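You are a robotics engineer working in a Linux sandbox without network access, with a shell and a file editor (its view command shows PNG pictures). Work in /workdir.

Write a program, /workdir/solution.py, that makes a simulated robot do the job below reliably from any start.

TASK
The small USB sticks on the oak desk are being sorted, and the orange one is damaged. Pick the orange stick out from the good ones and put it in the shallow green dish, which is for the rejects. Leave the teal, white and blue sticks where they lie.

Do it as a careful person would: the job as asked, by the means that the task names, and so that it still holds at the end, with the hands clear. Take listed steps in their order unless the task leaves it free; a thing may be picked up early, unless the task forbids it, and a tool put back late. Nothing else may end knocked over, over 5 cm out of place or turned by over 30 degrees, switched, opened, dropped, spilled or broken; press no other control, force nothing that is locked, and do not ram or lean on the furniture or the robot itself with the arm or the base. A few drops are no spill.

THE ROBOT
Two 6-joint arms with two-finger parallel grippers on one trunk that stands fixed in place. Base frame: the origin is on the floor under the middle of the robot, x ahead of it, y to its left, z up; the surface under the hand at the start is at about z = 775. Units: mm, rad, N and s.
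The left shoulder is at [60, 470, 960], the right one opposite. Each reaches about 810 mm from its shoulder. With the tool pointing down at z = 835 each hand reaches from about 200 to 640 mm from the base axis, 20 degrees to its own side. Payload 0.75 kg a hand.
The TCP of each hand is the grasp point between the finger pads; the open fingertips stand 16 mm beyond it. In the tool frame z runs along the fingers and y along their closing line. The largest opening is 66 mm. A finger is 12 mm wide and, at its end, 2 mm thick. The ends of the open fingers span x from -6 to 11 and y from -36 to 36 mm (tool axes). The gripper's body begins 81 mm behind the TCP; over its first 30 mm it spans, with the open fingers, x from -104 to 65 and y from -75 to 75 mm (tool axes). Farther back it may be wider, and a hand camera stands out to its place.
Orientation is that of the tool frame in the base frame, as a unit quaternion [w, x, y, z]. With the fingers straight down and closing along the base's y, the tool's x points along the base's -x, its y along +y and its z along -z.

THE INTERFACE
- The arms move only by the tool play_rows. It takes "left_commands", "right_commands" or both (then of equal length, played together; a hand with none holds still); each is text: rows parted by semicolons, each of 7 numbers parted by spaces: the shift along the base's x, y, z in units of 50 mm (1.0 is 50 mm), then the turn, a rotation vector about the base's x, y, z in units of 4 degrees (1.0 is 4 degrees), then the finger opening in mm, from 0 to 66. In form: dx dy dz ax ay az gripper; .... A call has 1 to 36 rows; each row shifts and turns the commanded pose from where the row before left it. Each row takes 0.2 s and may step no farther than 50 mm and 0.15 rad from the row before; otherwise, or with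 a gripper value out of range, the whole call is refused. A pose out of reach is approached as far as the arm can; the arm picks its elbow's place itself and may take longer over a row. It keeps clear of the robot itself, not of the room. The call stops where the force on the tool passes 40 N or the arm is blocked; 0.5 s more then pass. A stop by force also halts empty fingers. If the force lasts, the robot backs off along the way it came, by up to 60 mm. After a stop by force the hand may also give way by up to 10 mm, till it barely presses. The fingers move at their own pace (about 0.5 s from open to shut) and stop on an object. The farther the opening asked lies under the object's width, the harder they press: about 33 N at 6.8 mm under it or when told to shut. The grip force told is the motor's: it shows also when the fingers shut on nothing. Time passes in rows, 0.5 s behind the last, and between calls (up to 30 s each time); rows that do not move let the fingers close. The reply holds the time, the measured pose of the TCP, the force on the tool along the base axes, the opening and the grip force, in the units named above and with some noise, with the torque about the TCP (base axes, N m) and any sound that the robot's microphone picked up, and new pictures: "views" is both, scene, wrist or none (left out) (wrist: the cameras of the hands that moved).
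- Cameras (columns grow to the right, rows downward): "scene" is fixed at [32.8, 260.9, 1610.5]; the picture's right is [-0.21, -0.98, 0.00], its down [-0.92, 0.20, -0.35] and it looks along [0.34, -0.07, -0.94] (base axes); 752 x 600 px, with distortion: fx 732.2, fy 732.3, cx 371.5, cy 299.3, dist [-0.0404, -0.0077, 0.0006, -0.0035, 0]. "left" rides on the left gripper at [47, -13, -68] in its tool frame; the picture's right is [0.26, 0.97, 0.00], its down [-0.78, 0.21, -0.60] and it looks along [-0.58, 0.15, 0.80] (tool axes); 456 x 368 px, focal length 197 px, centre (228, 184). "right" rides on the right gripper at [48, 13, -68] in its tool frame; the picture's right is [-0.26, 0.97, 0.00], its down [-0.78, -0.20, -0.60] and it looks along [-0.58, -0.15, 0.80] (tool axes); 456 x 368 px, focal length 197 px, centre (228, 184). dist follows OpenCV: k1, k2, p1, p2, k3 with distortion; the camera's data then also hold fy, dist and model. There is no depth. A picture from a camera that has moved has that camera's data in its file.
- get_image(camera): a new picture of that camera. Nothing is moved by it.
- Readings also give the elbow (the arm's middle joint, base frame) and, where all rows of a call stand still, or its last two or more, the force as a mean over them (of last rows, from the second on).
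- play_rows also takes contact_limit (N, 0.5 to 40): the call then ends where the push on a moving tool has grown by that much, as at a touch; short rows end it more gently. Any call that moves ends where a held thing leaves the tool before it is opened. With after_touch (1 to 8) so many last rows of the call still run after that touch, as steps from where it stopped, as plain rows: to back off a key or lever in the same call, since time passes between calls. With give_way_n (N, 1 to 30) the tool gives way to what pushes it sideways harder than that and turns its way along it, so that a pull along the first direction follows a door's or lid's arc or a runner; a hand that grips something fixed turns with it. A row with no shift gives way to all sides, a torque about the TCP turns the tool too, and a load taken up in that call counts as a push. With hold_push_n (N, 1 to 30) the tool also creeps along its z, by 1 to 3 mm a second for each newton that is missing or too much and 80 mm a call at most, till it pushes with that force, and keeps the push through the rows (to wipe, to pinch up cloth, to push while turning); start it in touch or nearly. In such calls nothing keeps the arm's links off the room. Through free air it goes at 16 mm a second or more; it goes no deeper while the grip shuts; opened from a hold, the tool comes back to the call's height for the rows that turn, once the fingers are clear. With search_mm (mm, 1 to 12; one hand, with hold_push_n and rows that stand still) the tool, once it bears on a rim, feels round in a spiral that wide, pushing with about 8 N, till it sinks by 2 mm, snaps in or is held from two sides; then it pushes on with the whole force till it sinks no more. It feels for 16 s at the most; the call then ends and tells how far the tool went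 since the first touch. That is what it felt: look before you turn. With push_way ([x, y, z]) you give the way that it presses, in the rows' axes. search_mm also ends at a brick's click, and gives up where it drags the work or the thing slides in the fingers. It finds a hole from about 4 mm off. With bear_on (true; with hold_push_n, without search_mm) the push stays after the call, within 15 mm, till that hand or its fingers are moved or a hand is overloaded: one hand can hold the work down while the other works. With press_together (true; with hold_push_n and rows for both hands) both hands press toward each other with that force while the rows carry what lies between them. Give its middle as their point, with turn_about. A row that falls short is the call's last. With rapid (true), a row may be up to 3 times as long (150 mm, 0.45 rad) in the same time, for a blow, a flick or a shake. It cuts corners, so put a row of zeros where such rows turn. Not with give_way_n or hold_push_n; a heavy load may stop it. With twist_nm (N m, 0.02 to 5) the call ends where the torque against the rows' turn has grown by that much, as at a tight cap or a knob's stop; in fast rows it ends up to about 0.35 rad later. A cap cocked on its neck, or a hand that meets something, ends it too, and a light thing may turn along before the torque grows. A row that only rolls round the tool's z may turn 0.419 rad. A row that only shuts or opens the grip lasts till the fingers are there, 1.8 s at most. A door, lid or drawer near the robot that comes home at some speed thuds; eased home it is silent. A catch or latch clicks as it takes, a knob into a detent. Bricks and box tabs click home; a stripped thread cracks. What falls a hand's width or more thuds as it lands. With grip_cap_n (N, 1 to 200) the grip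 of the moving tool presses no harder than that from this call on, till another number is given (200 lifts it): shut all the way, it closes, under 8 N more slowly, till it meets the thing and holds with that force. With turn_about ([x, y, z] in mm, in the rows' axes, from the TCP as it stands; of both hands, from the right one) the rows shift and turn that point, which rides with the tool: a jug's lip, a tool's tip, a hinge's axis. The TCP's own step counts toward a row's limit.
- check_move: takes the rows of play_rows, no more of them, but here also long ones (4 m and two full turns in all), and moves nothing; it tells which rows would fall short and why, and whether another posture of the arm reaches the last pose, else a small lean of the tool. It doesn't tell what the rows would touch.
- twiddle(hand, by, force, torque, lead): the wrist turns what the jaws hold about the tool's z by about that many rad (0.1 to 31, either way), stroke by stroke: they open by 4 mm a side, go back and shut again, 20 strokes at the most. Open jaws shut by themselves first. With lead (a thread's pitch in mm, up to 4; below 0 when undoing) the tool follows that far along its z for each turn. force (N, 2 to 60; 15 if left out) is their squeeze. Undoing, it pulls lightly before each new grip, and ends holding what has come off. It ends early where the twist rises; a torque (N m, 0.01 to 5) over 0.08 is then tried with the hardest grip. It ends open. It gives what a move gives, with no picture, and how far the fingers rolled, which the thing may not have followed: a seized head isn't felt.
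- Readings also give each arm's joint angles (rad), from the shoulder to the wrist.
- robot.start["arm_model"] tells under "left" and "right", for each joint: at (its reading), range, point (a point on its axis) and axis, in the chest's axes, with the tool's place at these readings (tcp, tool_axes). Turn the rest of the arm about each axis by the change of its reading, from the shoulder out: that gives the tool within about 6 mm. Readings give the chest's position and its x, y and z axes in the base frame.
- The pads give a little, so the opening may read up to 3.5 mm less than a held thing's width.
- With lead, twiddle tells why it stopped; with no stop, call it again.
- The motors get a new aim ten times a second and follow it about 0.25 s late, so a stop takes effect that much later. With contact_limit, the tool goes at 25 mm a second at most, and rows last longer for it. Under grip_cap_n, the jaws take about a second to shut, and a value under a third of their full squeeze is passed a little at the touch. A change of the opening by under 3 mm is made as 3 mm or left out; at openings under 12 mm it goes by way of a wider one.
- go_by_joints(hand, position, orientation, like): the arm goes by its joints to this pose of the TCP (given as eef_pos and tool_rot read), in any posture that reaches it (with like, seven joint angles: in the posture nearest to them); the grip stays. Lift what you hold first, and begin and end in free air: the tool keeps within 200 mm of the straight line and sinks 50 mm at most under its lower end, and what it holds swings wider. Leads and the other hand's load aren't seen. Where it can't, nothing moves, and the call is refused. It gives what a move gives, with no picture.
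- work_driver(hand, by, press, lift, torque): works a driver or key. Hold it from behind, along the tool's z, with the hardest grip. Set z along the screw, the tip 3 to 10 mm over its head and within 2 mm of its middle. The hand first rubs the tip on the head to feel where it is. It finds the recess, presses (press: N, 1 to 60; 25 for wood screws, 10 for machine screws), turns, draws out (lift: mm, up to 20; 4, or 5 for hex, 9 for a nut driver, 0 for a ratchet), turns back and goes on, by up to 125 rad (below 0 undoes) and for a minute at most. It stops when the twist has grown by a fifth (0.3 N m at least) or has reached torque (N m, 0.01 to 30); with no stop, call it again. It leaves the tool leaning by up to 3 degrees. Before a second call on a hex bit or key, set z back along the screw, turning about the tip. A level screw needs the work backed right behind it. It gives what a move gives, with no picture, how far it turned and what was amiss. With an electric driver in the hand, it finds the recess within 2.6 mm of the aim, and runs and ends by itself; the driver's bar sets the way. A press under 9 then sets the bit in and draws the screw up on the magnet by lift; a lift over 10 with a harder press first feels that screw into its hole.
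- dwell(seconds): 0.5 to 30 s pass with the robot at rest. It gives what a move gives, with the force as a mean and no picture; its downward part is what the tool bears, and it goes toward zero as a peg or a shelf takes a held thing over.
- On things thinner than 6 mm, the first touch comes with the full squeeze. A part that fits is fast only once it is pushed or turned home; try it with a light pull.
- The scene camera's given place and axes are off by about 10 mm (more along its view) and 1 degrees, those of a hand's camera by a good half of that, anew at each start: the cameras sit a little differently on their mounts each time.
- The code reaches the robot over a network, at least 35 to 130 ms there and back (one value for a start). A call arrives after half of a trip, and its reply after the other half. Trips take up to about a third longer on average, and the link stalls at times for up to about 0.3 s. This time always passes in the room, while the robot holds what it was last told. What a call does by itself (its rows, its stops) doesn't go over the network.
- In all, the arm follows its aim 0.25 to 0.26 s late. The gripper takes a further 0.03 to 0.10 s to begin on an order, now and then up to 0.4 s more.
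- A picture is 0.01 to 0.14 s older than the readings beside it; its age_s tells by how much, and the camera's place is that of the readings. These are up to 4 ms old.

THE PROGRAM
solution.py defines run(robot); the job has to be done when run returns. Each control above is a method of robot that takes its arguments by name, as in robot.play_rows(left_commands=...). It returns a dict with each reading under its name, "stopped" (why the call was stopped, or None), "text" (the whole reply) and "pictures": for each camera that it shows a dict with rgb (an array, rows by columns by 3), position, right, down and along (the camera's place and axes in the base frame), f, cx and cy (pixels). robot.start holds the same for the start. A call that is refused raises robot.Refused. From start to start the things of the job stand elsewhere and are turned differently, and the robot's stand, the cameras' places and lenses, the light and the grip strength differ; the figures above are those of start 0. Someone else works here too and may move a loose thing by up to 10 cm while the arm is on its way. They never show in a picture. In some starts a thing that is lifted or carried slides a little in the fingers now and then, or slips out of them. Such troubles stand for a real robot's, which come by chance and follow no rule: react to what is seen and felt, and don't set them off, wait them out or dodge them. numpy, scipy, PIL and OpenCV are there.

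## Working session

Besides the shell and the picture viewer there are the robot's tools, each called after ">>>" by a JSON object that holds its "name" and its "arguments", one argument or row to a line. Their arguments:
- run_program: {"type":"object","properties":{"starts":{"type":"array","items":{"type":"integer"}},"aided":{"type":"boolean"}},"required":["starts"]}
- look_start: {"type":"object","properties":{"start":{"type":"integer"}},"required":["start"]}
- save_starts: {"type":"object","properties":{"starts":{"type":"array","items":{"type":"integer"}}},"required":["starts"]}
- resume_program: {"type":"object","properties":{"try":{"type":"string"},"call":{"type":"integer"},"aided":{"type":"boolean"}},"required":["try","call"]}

Start 0 reads:
t: 0.0
left_eef_pos: [341.8, 466.1, 1001.0]
left_tool_rot: [-0.004, 0.0, 1.0, 0.0]
left_contact_force: [0.4, 1.2, 0.4]
left_wrist_torque: [0.04, 0.0, 0.0]
left_finger_gap: 66.1
left_grip_force: 0.0
left_joint angles: [0.014, -0.225, 0.0, 2.016, 0.0, 1.363, 0.014]
left_elbow: [51.2, 470.0, 1266.0]
right_eef_pos: [288.8, 18.0, 935.8]
right_tool_rot: [-0.003, -0.001, 1.0, -0.007]
right_contact_force: [0.8, 0.9, -0.3]
right_wrist_torque: [-0.02, 0.05, 0.01]
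right_finger_gap: 66.1
right_grip_force: 0.0
right_joint angles: [1.133, 0.719, 0.0, 0.888, 0.002, 1.55, 1.129]
right_elbow: [163.1, -251.0, 1146.9]
chest position: [-0.0, -0.0, 960.0]
chest axes: [[1.0, 0.0, 0.0], [0.0, 1.0, 0.0], [0.0, 0.0, 1.0]]
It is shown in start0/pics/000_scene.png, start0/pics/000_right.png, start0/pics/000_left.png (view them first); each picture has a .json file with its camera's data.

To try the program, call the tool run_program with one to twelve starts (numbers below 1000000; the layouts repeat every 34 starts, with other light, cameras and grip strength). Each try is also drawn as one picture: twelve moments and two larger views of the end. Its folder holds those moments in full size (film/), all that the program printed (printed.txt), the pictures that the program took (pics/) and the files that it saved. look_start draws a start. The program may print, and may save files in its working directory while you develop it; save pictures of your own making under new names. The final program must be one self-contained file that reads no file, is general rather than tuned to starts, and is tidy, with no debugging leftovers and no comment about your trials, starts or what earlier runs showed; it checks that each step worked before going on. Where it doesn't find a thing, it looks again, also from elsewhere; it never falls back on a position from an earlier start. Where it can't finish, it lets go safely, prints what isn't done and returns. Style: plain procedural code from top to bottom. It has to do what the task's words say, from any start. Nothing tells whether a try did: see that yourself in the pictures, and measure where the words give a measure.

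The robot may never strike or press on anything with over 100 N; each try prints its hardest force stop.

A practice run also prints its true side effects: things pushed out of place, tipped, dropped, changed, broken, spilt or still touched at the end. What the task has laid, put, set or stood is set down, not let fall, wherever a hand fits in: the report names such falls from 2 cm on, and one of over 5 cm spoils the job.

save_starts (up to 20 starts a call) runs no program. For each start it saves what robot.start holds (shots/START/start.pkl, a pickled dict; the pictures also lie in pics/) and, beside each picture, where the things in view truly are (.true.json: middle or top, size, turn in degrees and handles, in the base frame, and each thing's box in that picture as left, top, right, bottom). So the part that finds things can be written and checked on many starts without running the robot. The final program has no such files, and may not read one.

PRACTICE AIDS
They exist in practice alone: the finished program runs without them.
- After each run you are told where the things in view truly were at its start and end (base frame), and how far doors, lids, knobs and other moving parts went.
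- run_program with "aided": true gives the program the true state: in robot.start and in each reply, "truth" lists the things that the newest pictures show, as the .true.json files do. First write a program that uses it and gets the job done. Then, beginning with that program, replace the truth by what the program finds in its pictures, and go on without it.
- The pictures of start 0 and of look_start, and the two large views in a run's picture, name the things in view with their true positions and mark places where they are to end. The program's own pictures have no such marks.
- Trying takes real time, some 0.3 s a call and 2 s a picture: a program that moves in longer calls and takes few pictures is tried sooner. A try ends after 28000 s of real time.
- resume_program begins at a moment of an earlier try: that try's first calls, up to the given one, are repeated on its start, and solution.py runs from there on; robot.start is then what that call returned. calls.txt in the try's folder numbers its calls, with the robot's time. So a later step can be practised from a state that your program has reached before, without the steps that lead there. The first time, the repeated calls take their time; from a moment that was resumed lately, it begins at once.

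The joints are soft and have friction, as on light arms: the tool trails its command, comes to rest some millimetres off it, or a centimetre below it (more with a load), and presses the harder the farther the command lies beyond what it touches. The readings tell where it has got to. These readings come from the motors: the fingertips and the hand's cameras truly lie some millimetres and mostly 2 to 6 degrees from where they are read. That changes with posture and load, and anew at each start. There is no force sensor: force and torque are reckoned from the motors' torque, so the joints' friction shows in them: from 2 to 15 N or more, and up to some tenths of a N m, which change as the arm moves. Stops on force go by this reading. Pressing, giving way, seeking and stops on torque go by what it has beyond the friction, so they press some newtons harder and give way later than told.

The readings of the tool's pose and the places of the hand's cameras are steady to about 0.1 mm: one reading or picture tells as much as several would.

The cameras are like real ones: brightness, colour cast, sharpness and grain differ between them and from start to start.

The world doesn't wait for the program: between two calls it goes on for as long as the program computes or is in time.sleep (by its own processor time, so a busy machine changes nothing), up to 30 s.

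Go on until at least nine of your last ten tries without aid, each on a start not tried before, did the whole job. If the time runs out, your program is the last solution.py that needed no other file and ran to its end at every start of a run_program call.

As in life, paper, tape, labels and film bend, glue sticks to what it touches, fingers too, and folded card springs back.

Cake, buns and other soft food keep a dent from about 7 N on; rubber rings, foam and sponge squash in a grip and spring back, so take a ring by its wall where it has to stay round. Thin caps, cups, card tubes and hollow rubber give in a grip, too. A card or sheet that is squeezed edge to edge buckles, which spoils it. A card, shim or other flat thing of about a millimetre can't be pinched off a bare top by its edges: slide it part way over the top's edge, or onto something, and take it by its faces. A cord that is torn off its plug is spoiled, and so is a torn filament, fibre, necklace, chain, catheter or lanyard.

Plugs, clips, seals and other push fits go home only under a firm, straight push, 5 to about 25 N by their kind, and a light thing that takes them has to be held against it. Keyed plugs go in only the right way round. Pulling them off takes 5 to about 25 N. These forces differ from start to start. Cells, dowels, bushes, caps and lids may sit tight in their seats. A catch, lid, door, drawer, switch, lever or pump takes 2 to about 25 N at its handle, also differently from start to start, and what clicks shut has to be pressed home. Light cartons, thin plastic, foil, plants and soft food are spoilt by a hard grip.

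```bash
cd /workdir; ls -laR . | head -50; cat start0/pics/*.json; nproc; python3 -c "import cv2, scipy, numpy; print(cv2.__version__, scipy.__version__, numpy.__version__)"
```

```text
.:
total 16
drwxr-xr-x  4 agent agent 4096 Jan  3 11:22 .
drwxr-xr-x 22 root  root  4096 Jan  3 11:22 ..
drwxr-xr-x  2 agent agent 4096 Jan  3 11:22 pics
drwxr-xr-x  3 agent agent 4096 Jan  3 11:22 start0

./pics:
total 8
drwxr-xr-x 2 agent agent 4096 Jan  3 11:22 .
drwxr-xr-x 4 agent agent 4096 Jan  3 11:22 ..

./start0:
total 12
drwxr-xr-x 3 agent agent 4096 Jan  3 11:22 .
drwxr-xr-x 4 agent agent 4096 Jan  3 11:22 ..
drwxr-xr-x 2 agent agent 4096 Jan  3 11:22 pics

./start0/pics:
total 1080
drwxr-xr-x 2 agent agent   4096 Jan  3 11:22 .
drwxr-xr-x 3 agent agent   4096 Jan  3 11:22 ..
-rw-r--r-- 1 agent agent    196 Jan  1  1970 000_left.json
-rw-r--r-- 1 agent agent 203969 Jan  1  1970 000_left.png
-rw-r--r-- 1 agent agent    197 Jan  1  1970 000_right.json
-rw-r--r-- 1 agent agent 251610 Jan  1  1970 000_right.png
-rw-r--r-- 1 agent agent    273 Jan  1  1970 000_scene.json
-rw-r--r-- 1 agent agent 624582 Jan  1  1970 000_scene.png
{"position": [294.8, 452.6, 1069.3], "right": [-0.2576, 0.9662, 0.0027], "down": [0.7806, 0.2065, 0.5899], "along": [0.5695, 0.1541, -0.8074], "f": 196.6, "cx": 228.0, "cy": 184.0, "age_s": 0.098}{"position": [243.0, 31.2, 1004.3], "right": [0.2525, 0.9674, -0.0153], "down": [0.7803, -0.1942, 0.5945], "along": [0.5722, -0.1621, -0.8039], "f": 196.6, "cx": 228.0, "cy": 184.0, "age_s": 0.082}{"position": [32.8, 260.9, 1610.5], "right": [-0.21, -0.9777, 0.0], "down": [-0.9163, 0.1968, -0.3488], "along": [0.341, -0.0732, -0.9372], "f": 732.2, "cx": 371.5, "cy": 299.3, "fy": 732.3, "dist": [-0.0404, -0.0077, 0.0006, -0.0035, 0], "model": "radial", "age_s": 0.099}2
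4.12.0 1.16.1 2.3.5
```

View /workdir/start0/pics/000_scene.png

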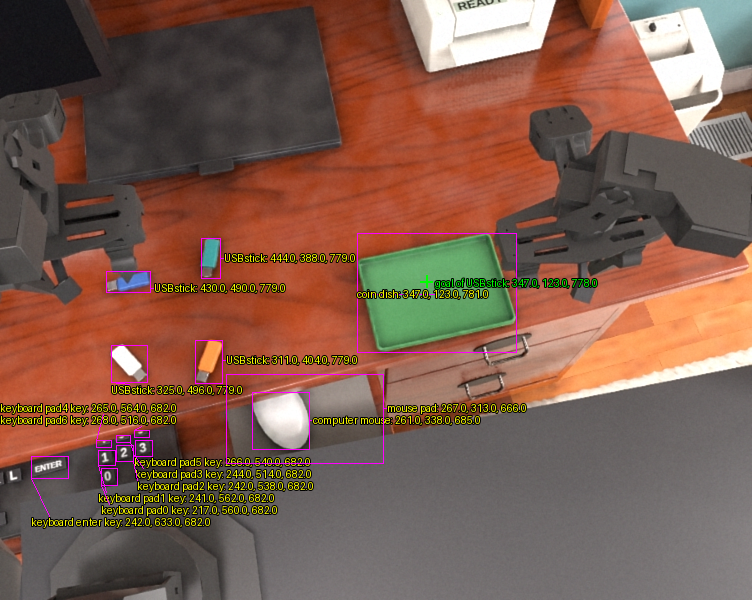

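View /workdir/start0/pics/000_right.png

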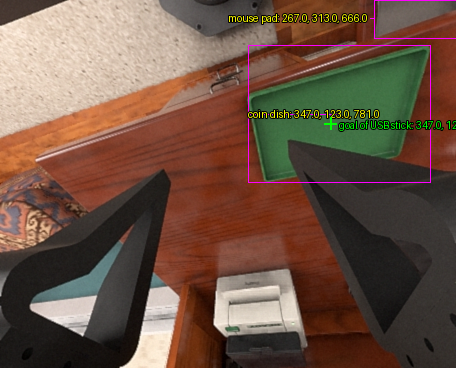

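View /workdir/start0/pics/000_left.png

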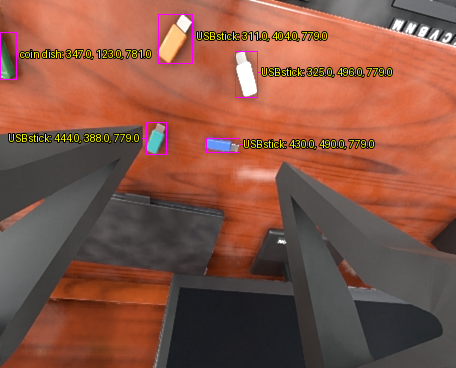

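>>> {"name": "save_starts", "arguments": {
  "starts": [0,1,2,3,4,5,6,7,8,9,10,11,12,13,14,15,16,17,18,19]
}}

```text
shots/0: start.pkl, pics/000_scene.true.json, pics/000_right.true.json, pics/000_left.true.json
shots/1: start.pkl, pics/000_scene.true.json, pics/000_right.true.json, pics/000_left.true.json
shots/2: start.pkl, pics/000_scene.true.json, pics/000_right.true.json, pics/000_left.true.json
shots/3: start.pkl, pics/000_scene.true.json, pics/000_right.true.json, pics/000_left.true.json
shots/4: start.pkl, pics/000_scene.true.json, pics/000_right.true.json, pics/000_left.true.json
shots/5: start.pkl, pics/000_scene.true.json, pics/000_right.true.json, pics/000_left.true.json
shots/6: start.pkl, pics/000_scene.true.json, pics/000_right.true.json, pics/000_left.true.json
shots/7: start.pkl, pics/000_scene.true.json, pics/000_right.true.json, pics/000_left.true.json
shots/8: start.pkl, pics/000_scene.true.json, pics/000_right.true.json, pics/000_left.true.json
shots/9: start.pkl, pics/000_scene.true.json, pics/000_right.true.json, pics/000_left.true.json
shots/10: start.pkl, pics/000_scene.true.json, pics/000_right.true.json, pics/000_left.true.json
shots/11: start.pkl, pics/000_scene.true.json, pics/000_right.true.json, pics/000_left.true.json
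shots/12: start.pkl, pics/000_scene.true.json, pics/000_right.true.json, pics/000_left.true.json
shots/13: start.pkl, pics/000_scene.true.json, pics/000_right.true.json, pics/000_left.true.json
shots/14: start.pkl, pics/000_scene.true.json, pics/000_right.true.json, pics/000_left.true.json
shots/15: start.pkl, pics/000_scene.true.json, pics/000_right.true.json, pics/000_left.true.json
shots/16: start.pkl, pics/000_scene.true.json, pics/000_right.true.json, pics/000_left.true.json
shots/17: start.pkl, pics/000_scene.true.json, pics/000_right.true.json, pics/000_left.true.json
shots/18: start.pkl, pics/000_scene.true.json, pics/000_right.true.json, pics/000_left.true.json
shots/19: start.pkl, pics/000_scene.true.json, pics/000_right.true.json, pics/000_left.true.json
```

```bash
cd /workdir; ls -R shots/0; cat shots/0/pics/000_scene.true.json; python3 -c "
import pickle
s=pickle.load(open('shots/0/start.pkl','rb'))
for k,v in s.items():
    if k=='pictures':
        for c,p in v.items(): print(c,{a:(b if a!='rgb' else b.shape) for a,b in p.items()})
    else: print(k,repr(v))
"
python3 -c "
import pickle,numpy as np,cv2
for g in range(0,20,6):
    ims=[]
    for i in range(g,g+6):
        try: im=pickle.load(open(f'shots/{i}/start.pkl','rb'))['pictures']['scene']['rgb'][:,:,::-1].copy()
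        except Exception as e: im=np.zeros_like(ims[0])
        cv2.putText(im,str(i),(10,40),0,1.2,(0,255,255),2)
        print(i,im.shape)
        ims.append(cv2.resize(im,(660,526)))
    cv2.imwrite(f'pics/m{g}.png',np.vstack([np.hstack(ims[:3]),np.hstack(ims[3:])]))
"
```

```text
shots/0:
pics
start.pkl

shots/0/pics:
000_left.json
000_left.png
000_left.true.json
000_right.json
000_right.png
000_right.true.json
000_scene.json
000_scene.png
000_scene.true.json
{"time_s": 0.0, "things": [{"name": "USB stick", "centre": [311.0, 404.0, 779.0], "size": [18.0, 52.0, 8.0], "yaw": 63.0, "tilt": 0, "foot_top_z": [775.0, 783.0], "box": [195, 340, 222, 383]}, {"name": "coin dish", "top": [347.0, 123.0, 778.0], "size": [158.0, 108.0], "yaw": -88.0}, {"name": "coin dish", "centre": [347.0, 123.0, 781.0], "size": [170.0, 120.0, 12.0], "yaw": -88.0, "tilt": 0, "foot_top_z": [775.0, 787.0], "box": [357, 233, 516, 352]}, {"name": "USB stick", "centre": [325.0, 496.0, 779.0], "size": [18.0, 52.0, 8.0], "yaw": 124.0, "tilt": 0, "foot_top_z": [775.0, 783.0], "box": [111, 345, 147, 382]}, {"name": "USB stick", "centre": [430.0, 490.0, 779.0], "size": [18.0, 52.0, 8.0], "yaw": 4.0, "tilt": 0, "foot_top_z": [775.0, 783.0], "box": [106, 271, 150, 292]}, {"name": "USB stick", "centre": [444.0, 388.0, 779.0], "size": [18.0, 52.0, 8.0], "yaw": 74.0, "tilt": 0, "foot_top_z": [775.0, 783.0], "box": [201, 238, 220, 278]}, {"name": "keyboard pad6 key", "centre": [268.0, 516.0, 682.0], "handles": [[268.0, 516.0, 685.0]], "moves": "slides", "axis": [0.0, 0.0, -1.0], "now": -0.0, "shut_open": [0.0, 3.0], "box": [134, 430, 149, 437]}, {"name": "keyboard pad5 key", "centre": [266.0, 540.0, 682.0], "handles": [[266.0, 540.0, 685.0]], "moves": "slides", "axis": [0.0, 0.0, -1.0], "now": -0.0, "shut_open":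 [0.0, 3.0], "box": [116, 435, 130, 442]}, {"name": "keyboard pad3 key", "centre": [244.0, 514.0, 682.0], "handles": [[244.0, 514.0, 685.0]], "moves": "slides", "axis": [0.0, 0.0, -1.0], "now": -0.0, "shut_open": [0.0, 3.0], "box": [135, 440, 152, 456]}, {"name": "keyboard pad2 key", "centre": [242.0, 538.0, 682.0], "handles": [[242.0, 538.0, 685.0]], "moves": "slides", "axis": [0.0, 0.0, -1.0], "now": -0.0, "shut_open": [0.0, 3.0], "box": [116, 445, 133, 461]}, {"name": "keyboard pad4 key", "centre": [265.0, 564.0, 682.0], "handles": [[265.0, 564.0, 685.0]], "moves": "slides", "axis": [0.0, 0.0, -1.0], "now": -0.0, "shut_open": [0.0, 3.0], "box": [96, 440, 111, 447]}, {"name": "keyboard pad1 key", "centre": [241.0, 562.0, 682.0], "handles": [[241.0, 562.0, 685.0]], "moves": "slides", "axis": [0.0, 0.0, -1.0], "now": -0.0, "shut_open": [0.0, 3.0], "box": [98, 450, 115, 465]}, {"name": "computer mouse", "centre": [261.0, 338.0, 685.0], "size": [62.0, 108.0, 34.0], "yaw": -71.0, "tilt": 0, "foot_top_z": [668.0, 702.0], "box": [252, 392, 309, 449]}, {"name": "keyboard pad0 key", "centre": [217.0, 560.0, 682.0], "handles": [[217.0, 560.0, 685.0]], "moves": "slides", "axis": [0.0, 0.0, -1.0], "now": -0.0, "shut_open": [0.0, 3.0], "box": [101, 468, 117, 485]}, {"name": "keyboard enter key", "centre": [242.0, 633.0, 682.0], "handles": [[242.0, 633.0, 685.0]], "moves": "slides", "axis": [0.0, 0.0, -1.0], "now": -0.0, "shut_open": [0.0, 3.0], "box": [31, 456, 68, 478]}, {"name": "mouse pad", "centre": [267.0, 313.0, 666.0], "size": [190.0, 160.0, 3.0], "yaw": -86.0, "tilt": 0, "foot_top_z": [665.0, 668.0], "box": [226, 374, 383, 463]}]}stopped None
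text 't: 0.0\nleft_eef_pos: [341.8, 466.1, 1001.0]\nleft_tool_rot: [-0.004, 0.0, 1.0, 0.0]\nleft_contact_force: [0.4, 1.2, 0.4]\nleft_wrist_torque: [0.04, 0.0, 0.0]\nleft_finger_gap: 66.1\nleft_grip_force: 0.0\nleft_joint angles: [0.014, -0.225, 0.0, 2.016, 0.0, 1.363, 0.014]\nleft_elbow: [51.2, 470.0, 1266.0]\nright_eef_pos: [288.8, 18.0, 935.8]\nright_tool_rot: [-0.003, -0.001, 1.0, -0.007]\nright_contact_force: [0.8, 0.9, -0.3]\nright_wrist_torque: [-0.02, 0.05, 0.01]\nright_finger_gap: 66.1\nright_grip_force: 0.0\nright_joint angles: [1.133, 0.719, 0.0, 0.888, 0.002, 1.55, 1.129]\nright_elbow: [163.1, -251.0, 1146.9]\nchest position: [-0.0, -0.0, 960.0]\nchest axes: [[1.0, 0.0, 0.0], [0.0, 1.0, 0.0], [0.0, 0.0, 1.0]]'
t 0.0
left_eef_pos [341.8, 466.1, 1001.0]
left_tool_rot [-0.004, 0.0, 1.0, 0.0]
left_contact_force [0.4, 1.2, 0.4]
left_wrist_torque [0.04, 0.0, 0.0]
left_finger_gap 66.1
left_grip_force 0.0
left_joint angles [0.014, -0.225, 0.0, 2.016, 0.0, 1.363, 0.014]
left_elbow [51.2, 470.0, 1266.0]
right_eef_pos [288.8, 18.0, 935.8]
right_tool_rot [-0.003, -0.001, 1.0, -0.007]
right_contact_force [0.8, 0.9, -0.3]
right_wrist_torque [-0.02, 0.05, 0.01]
right_finger_gap 66.1
right_grip_force 0.0
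right_joint angles [1.133, 0.719, 0.0, 0.888, 0.002, 1.55, 1.129]
right_elbow [163.1, -251.0, 1146.9]
chest position [-0.0, -0.0, 960.0]
chest axes [[1.0, 0.0, 0.0], [0.0, 1.0, 0.0], [0.0, 0.0, 1.0]]
scene {'position': array([  32.8,  260.9, 1610.5]), 'right': array([-0.21  , -0.9777,  0.    ]), 'down': array([-0.9163,  0.1968, -0.3488]), 'along': array([ 0.341 , -0.0732, -0.9372]), 'f': 732.2, 'cx': 371.5, 'cy': 299.3, 'fy': 732.3, 'dist': array([-0.0404, -0.0077,  0.0006, -0.0035,  0.    ]), 'model': 'radial', 'age_s': 0.099, 'rgb': (600, 752, 3)}
right {'position': array([ 243. ,   31.2, 1004.3]), 'right': array([ 0.2525,  0.9674, -0.0153]), 'down': array([ 0.7803, -0.1942,  0.5945]), 'along': array([ 0.5722, -0.1621, -0.8039]), 'f': 196.6, 'cx': 228.0, 'cy': 184.0, 'age_s': 0.082, 'rgb': (368, 456, 3)}
left {'position': array([ 294.8,  452.6, 1069.3]), 'right': array([-0.2576,  0.9662,  0.0027]), 'down': array([0.7806, 0.2065, 0.5899]), 'along': array([ 0.5695,  0.1541, -0.8074]), 'f': 196.6, 'cx': 228.0, 'cy': 184.0, 'age_s': 0.098, 'rgb': (368, 456, 3)}
arm_model {'left': {'at': [0.01449, -0.22567, 0.0, 2.01498, -0.00035, 1.3624, 0.01396], 'range': [[-3.05433, 3.05433], [-1.81514, 1.22173], [0.0, 0.0], [0.03491, 3.10669], [-3.05433, 3.05433], [-1.8326, 2.19911], [-3.05433, 3.05433]], 'point': [[60.0, 470.0, -48.1], [60.0, 470.0, 0.0], [60.0, 470.0, 0.0], [50.9, 470.1, 305.7], [246.1, 467.3, 262.4], [343.8, 465.9, 240.7], [342.7, 465.9, 135.9]], 'axis': [[0.0, 0.0, -1.0], [0.0145, 0.9999, 0.0], [0.0, 0.0, 0.0], [0.0145, 0.9999, 0.0], [-0.9761, 0.0142, 0.2168], [0.0146, 0.9999, 0.0003], [0.0101, -0.0004, 0.9999]], 'slides': [False, False, False, False, False, False, False], 'tcp': [341.8, 466.0, 40.9], 'tool_axes': [[-1.0, -0.0002, 0.0093], [-0.0001, 1.0, 0.0004], [-0.0093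, 0.0004, -1.0]]}, 'right': {'at': [1.13254, 0.71908, 0.0, 0.88872, 0.00087, 1.55055, 1.12958], 'range': [[-3.05433, 3.05433], [-1.81514, 1.22173], [0.0, 0.0], [0.03491, 3.10669], [-3.05433, 3.05433], [-1.8326, 2.19911], [-3.05433, 3.05433]], 'point': [[60.0, -470.0, -48.0], [60.0, -470.0, 0.0], [60.0, -470.0, 0.0], [162.9, -250.5, 186.5], [247.7, -69.5, 179.2], [290.1, 21.0, 175.5], [289.3, 19.4, 70.7]], 'axis': [[0.0, 0.0, 1.0], [-0.9055, 0.4243, 0.0], [0.0, 0.0, 0.0], [-0.9055, 0.4243, 0.0], [0.4241, 0.9049, -0.0368], [-0.9055, 0.4244, 0.0009], [-0.0078, -0.0146, -0.9999]], 'slides': [False, False, False, False, False, False, False], 'tcp': [288.6, 18.0, -24.2], 'tool_axes': [[-1.0, -0.0022, 0.0071], [-0.0023, 0.9999, -0.0146], [-0.007, -0.0146, -0.9999]]}}
0 (600, 752, 3)
1 (600, 752, 3)
2 (600, 752, 3)
3 (600, 752, 3)
4 (600, 752, 3)
5 (600, 752, 3)
6 (600, 752, 3)
7 (600, 752, 3)
8 (600, 752, 3)
9 (600, 752, 3)
10 (600, 752, 3)
11 (600, 752, 3)
12 (600, 752, 3)
13 (600, 752, 3)
14 (600, 752, 3)
15 (600, 752, 3)
16 (600, 752, 3)
17 (600, 752, 3)
18 (600, 752, 3)
19 (600, 752, 3)
20 (526, 660, 3)
21 (526, 660, 3)
22 (526, 660, 3)
23 (526, 660, 3)
```

View /workdir/pics/m0.png

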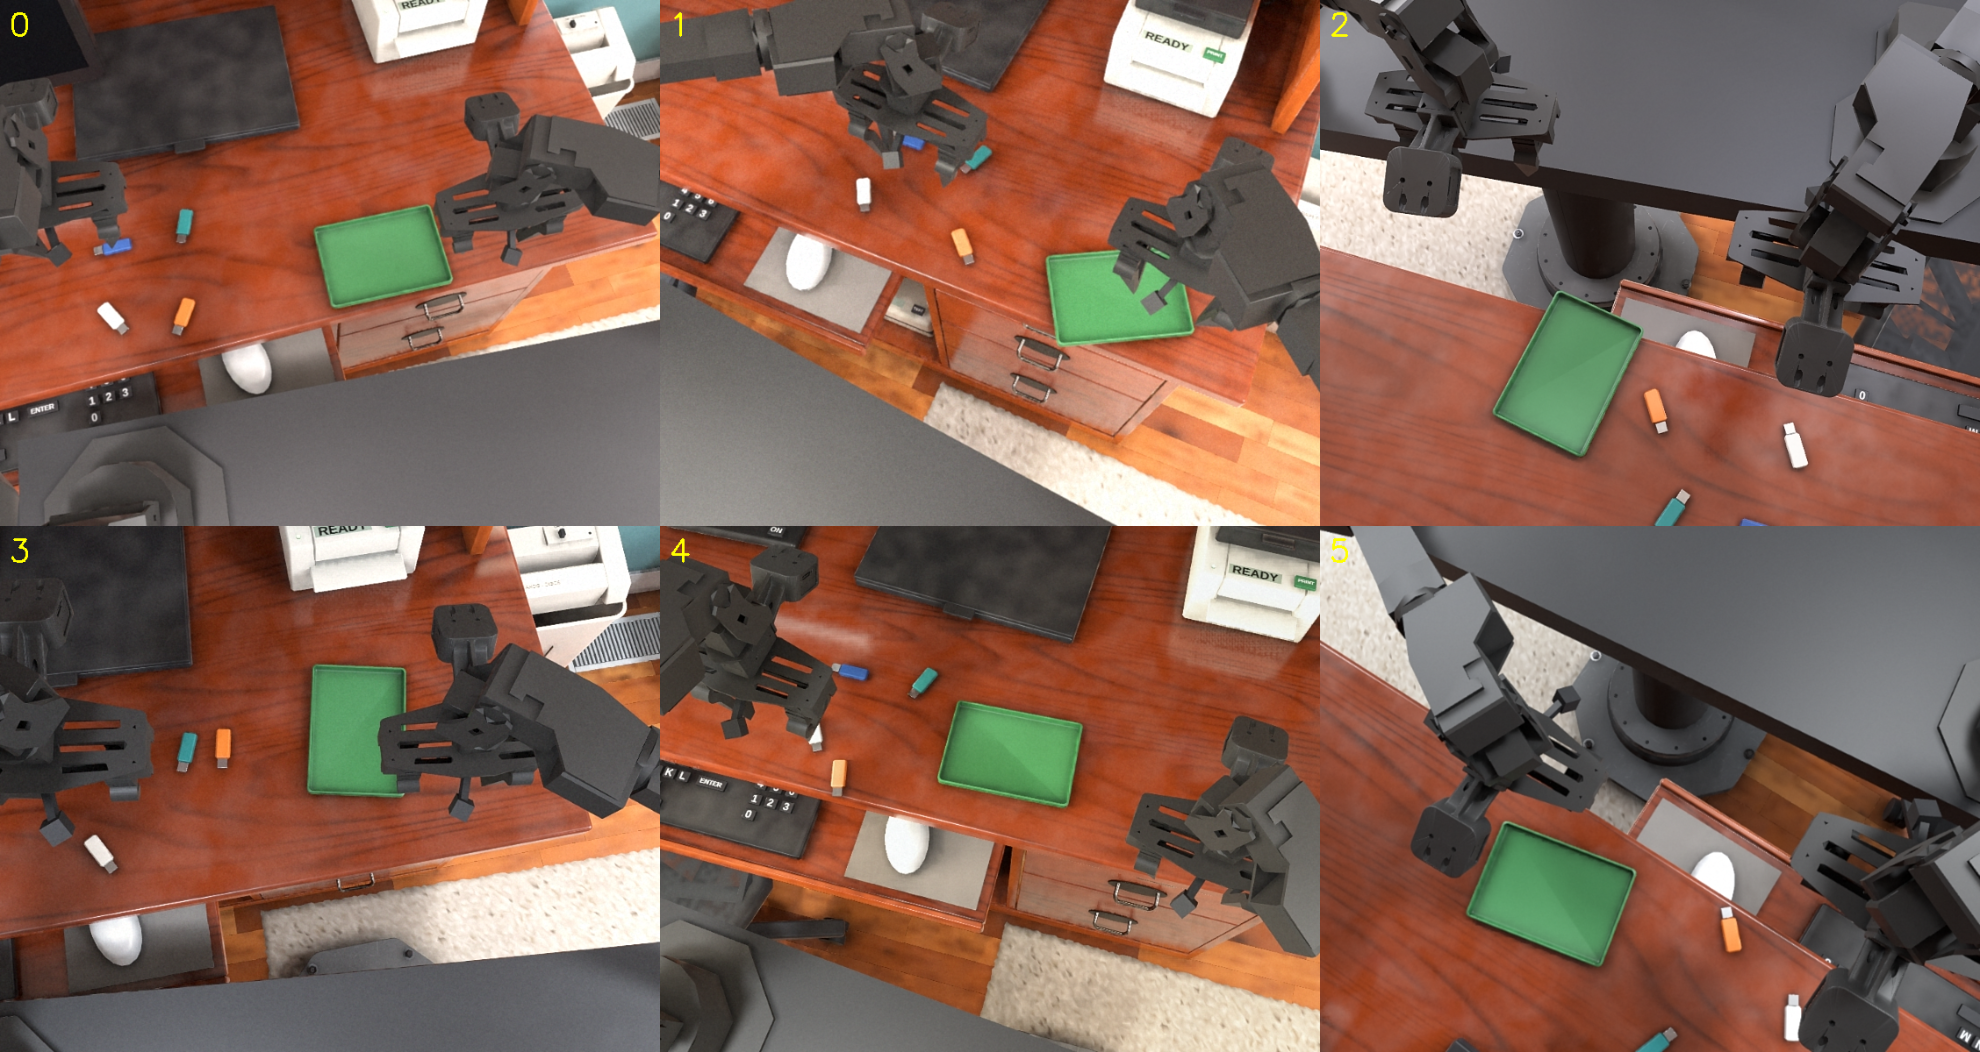

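View /workdir/pics/m6.png

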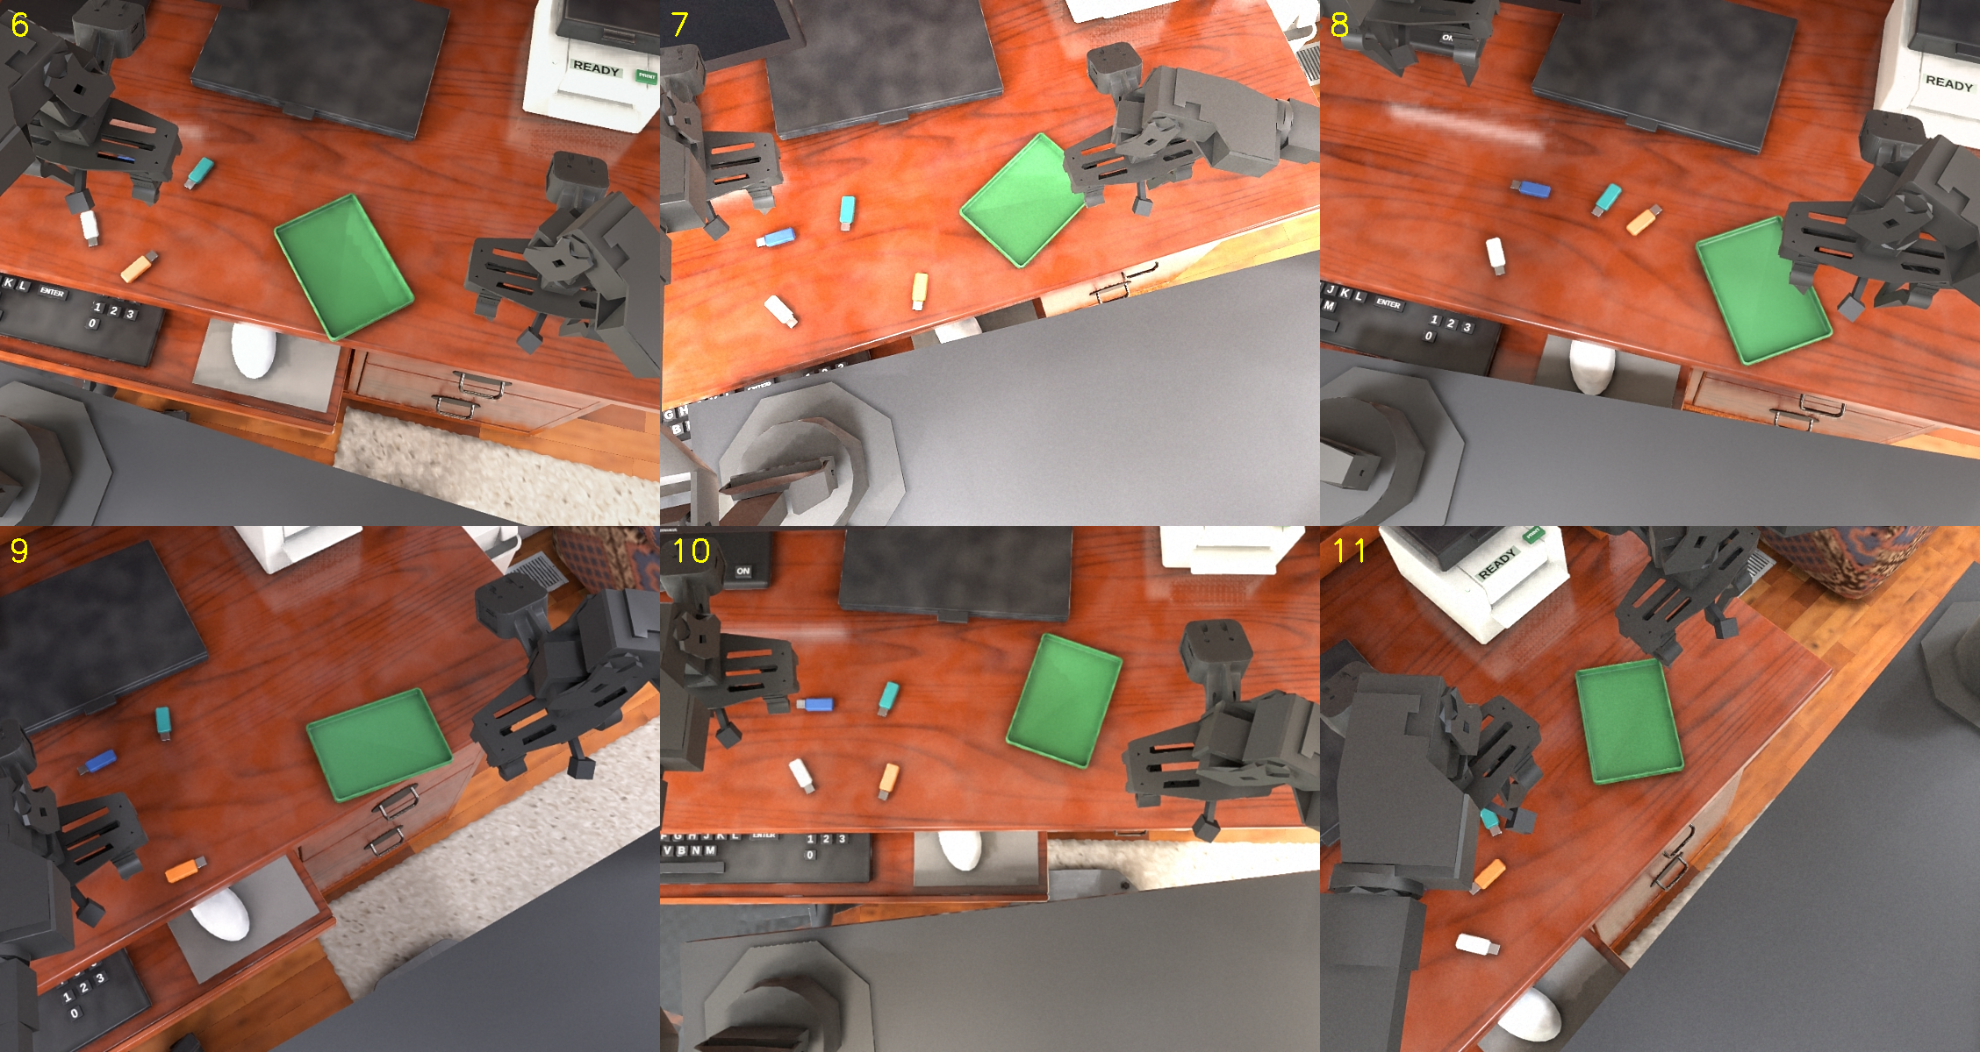

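View /workdir/pics/m12.png

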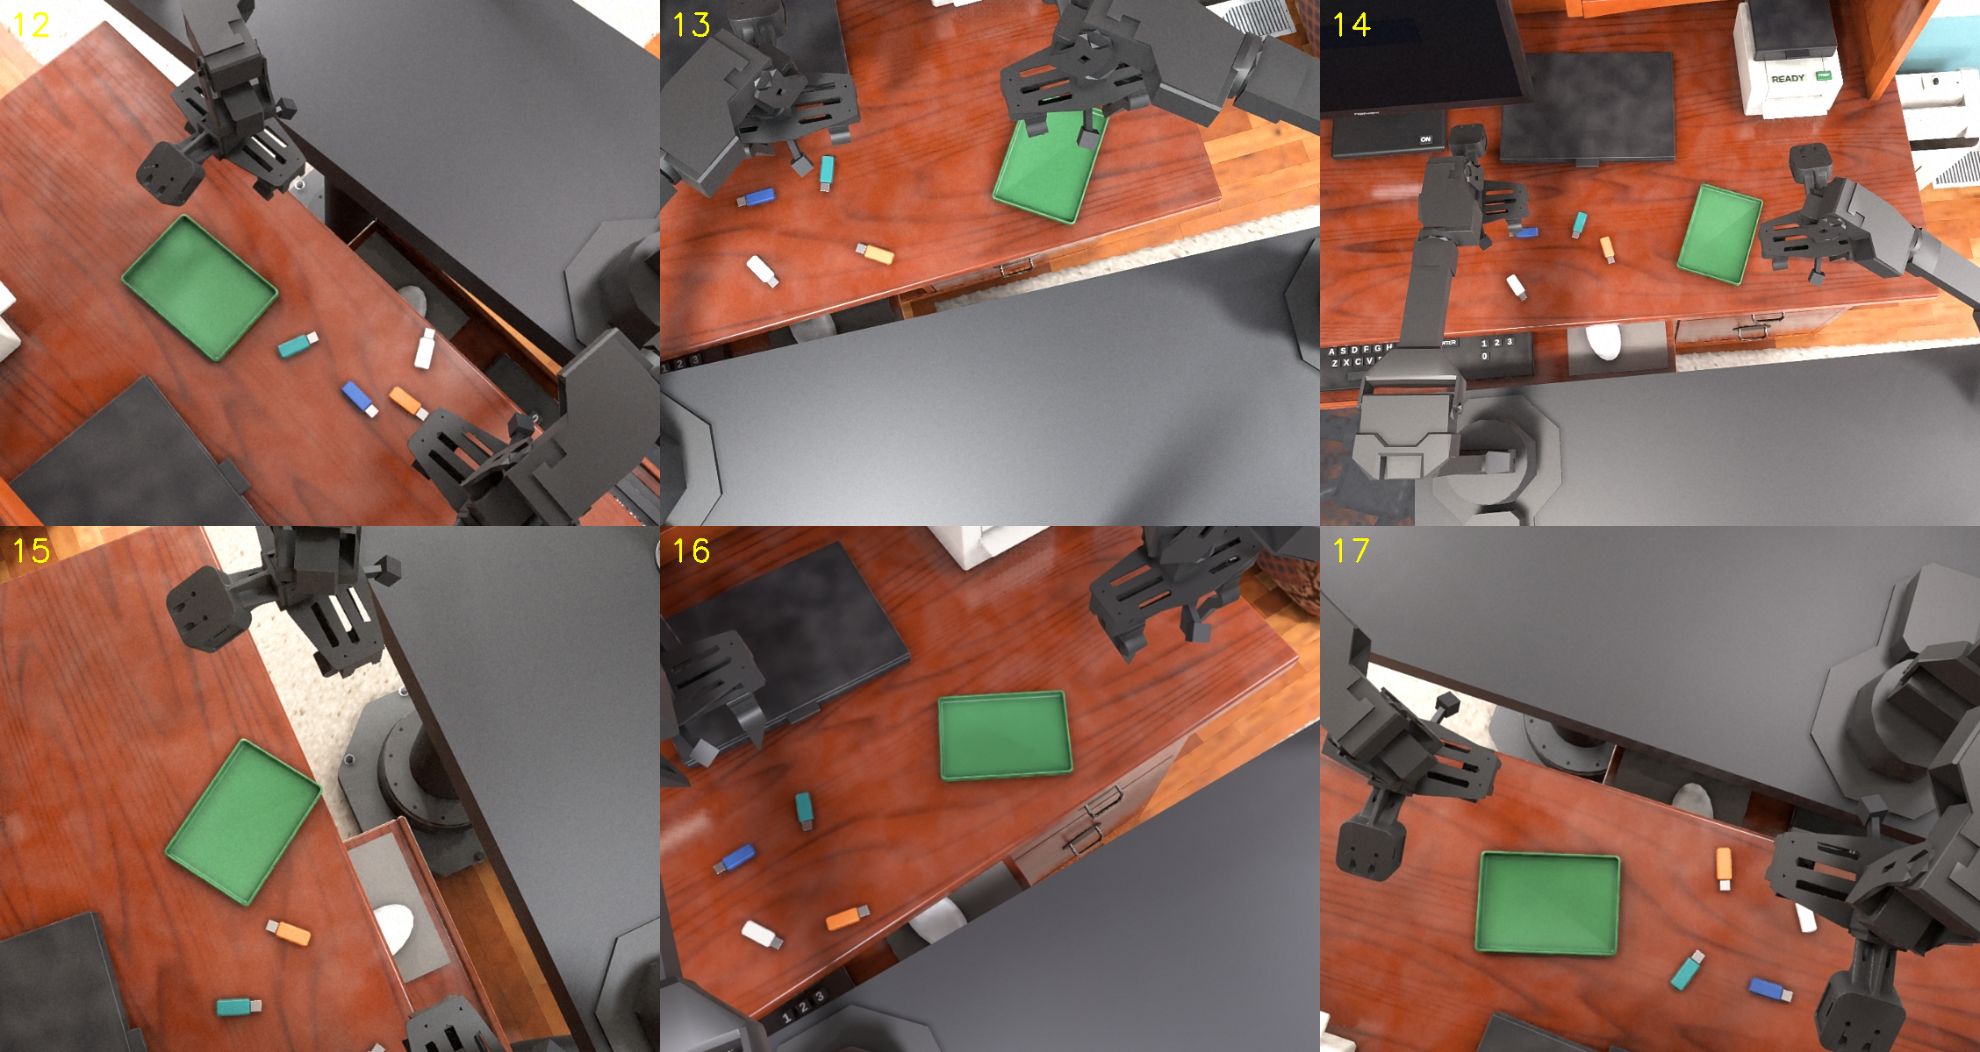

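>>> {"name": "save_starts", "arguments": {
  "starts": [20,21,22,23,24,25,26,27,28,29,30,31,32,33,34,35,36,37,38,39]
}}

```text
shots/20: start.pkl, pics/000_scene.true.json, pics/000_right.true.json, pics/000_left.true.json
shots/21: start.pkl, pics/000_scene.true.json, pics/000_right.true.json, pics/000_left.true.json
shots/22: start.pkl, pics/000_scene.true.json, pics/000_right.true.json, pics/000_left.true.json
shots/23: start.pkl, pics/000_scene.true.json, pics/000_right.true.json, pics/000_left.true.json
shots/24: start.pkl, pics/000_scene.true.json, pics/000_right.true.json, pics/000_left.true.json
shots/25: start.pkl, pics/000_scene.true.json, pics/000_right.true.json, pics/000_left.true.json
shots/26: start.pkl, pics/000_scene.true.json, pics/000_right.true.json, pics/000_left.true.json
shots/27: start.pkl, pics/000_scene.true.json, pics/000_right.true.json, pics/000_left.true.json
shots/28: start.pkl, pics/000_scene.true.json, pics/000_right.true.json, pics/000_left.true.json
shots/29: start.pkl, pics/000_scene.true.json, pics/000_right.true.json, pics/000_left.true.json
shots/30: start.pkl, pics/000_scene.true.json, pics/000_right.true.json, pics/000_left.true.json
shots/31: start.pkl, pics/000_scene.true.json, pics/000_right.true.json, pics/000_left.true.json
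shots/32: start.pkl, pics/000_scene.true.json, pics/000_right.true.json, pics/000_left.true.json
shots/33: start.pkl, pics/000_scene.true.json, pics/000_right.true.json, pics/000_left.true.json
shots/34: start.pkl, pics/000_scene.true.json, pics/000_right.true.json, pics/000_left.true.json
shots/35: start.pkl, pics/000_scene.true.json, pics/000_right.true.json, pics/000_left.true.json
shots/36: start.pkl, pics/000_scene.true.json, pics/000_right.true.json, pics/000_left.true.json
shots/37: start.pkl, pics/000_scene.true.json, pics/000_right.true.json, pics/000_left.true.json
shots/38: start.pkl, pics/000_scene.true.json, pics/000_right.true.json, pics/000_left.true.json
shots/39: start.pkl, pics/000_scene.true.json, pics/000_right.true.json, pics/000_left.true.json
```

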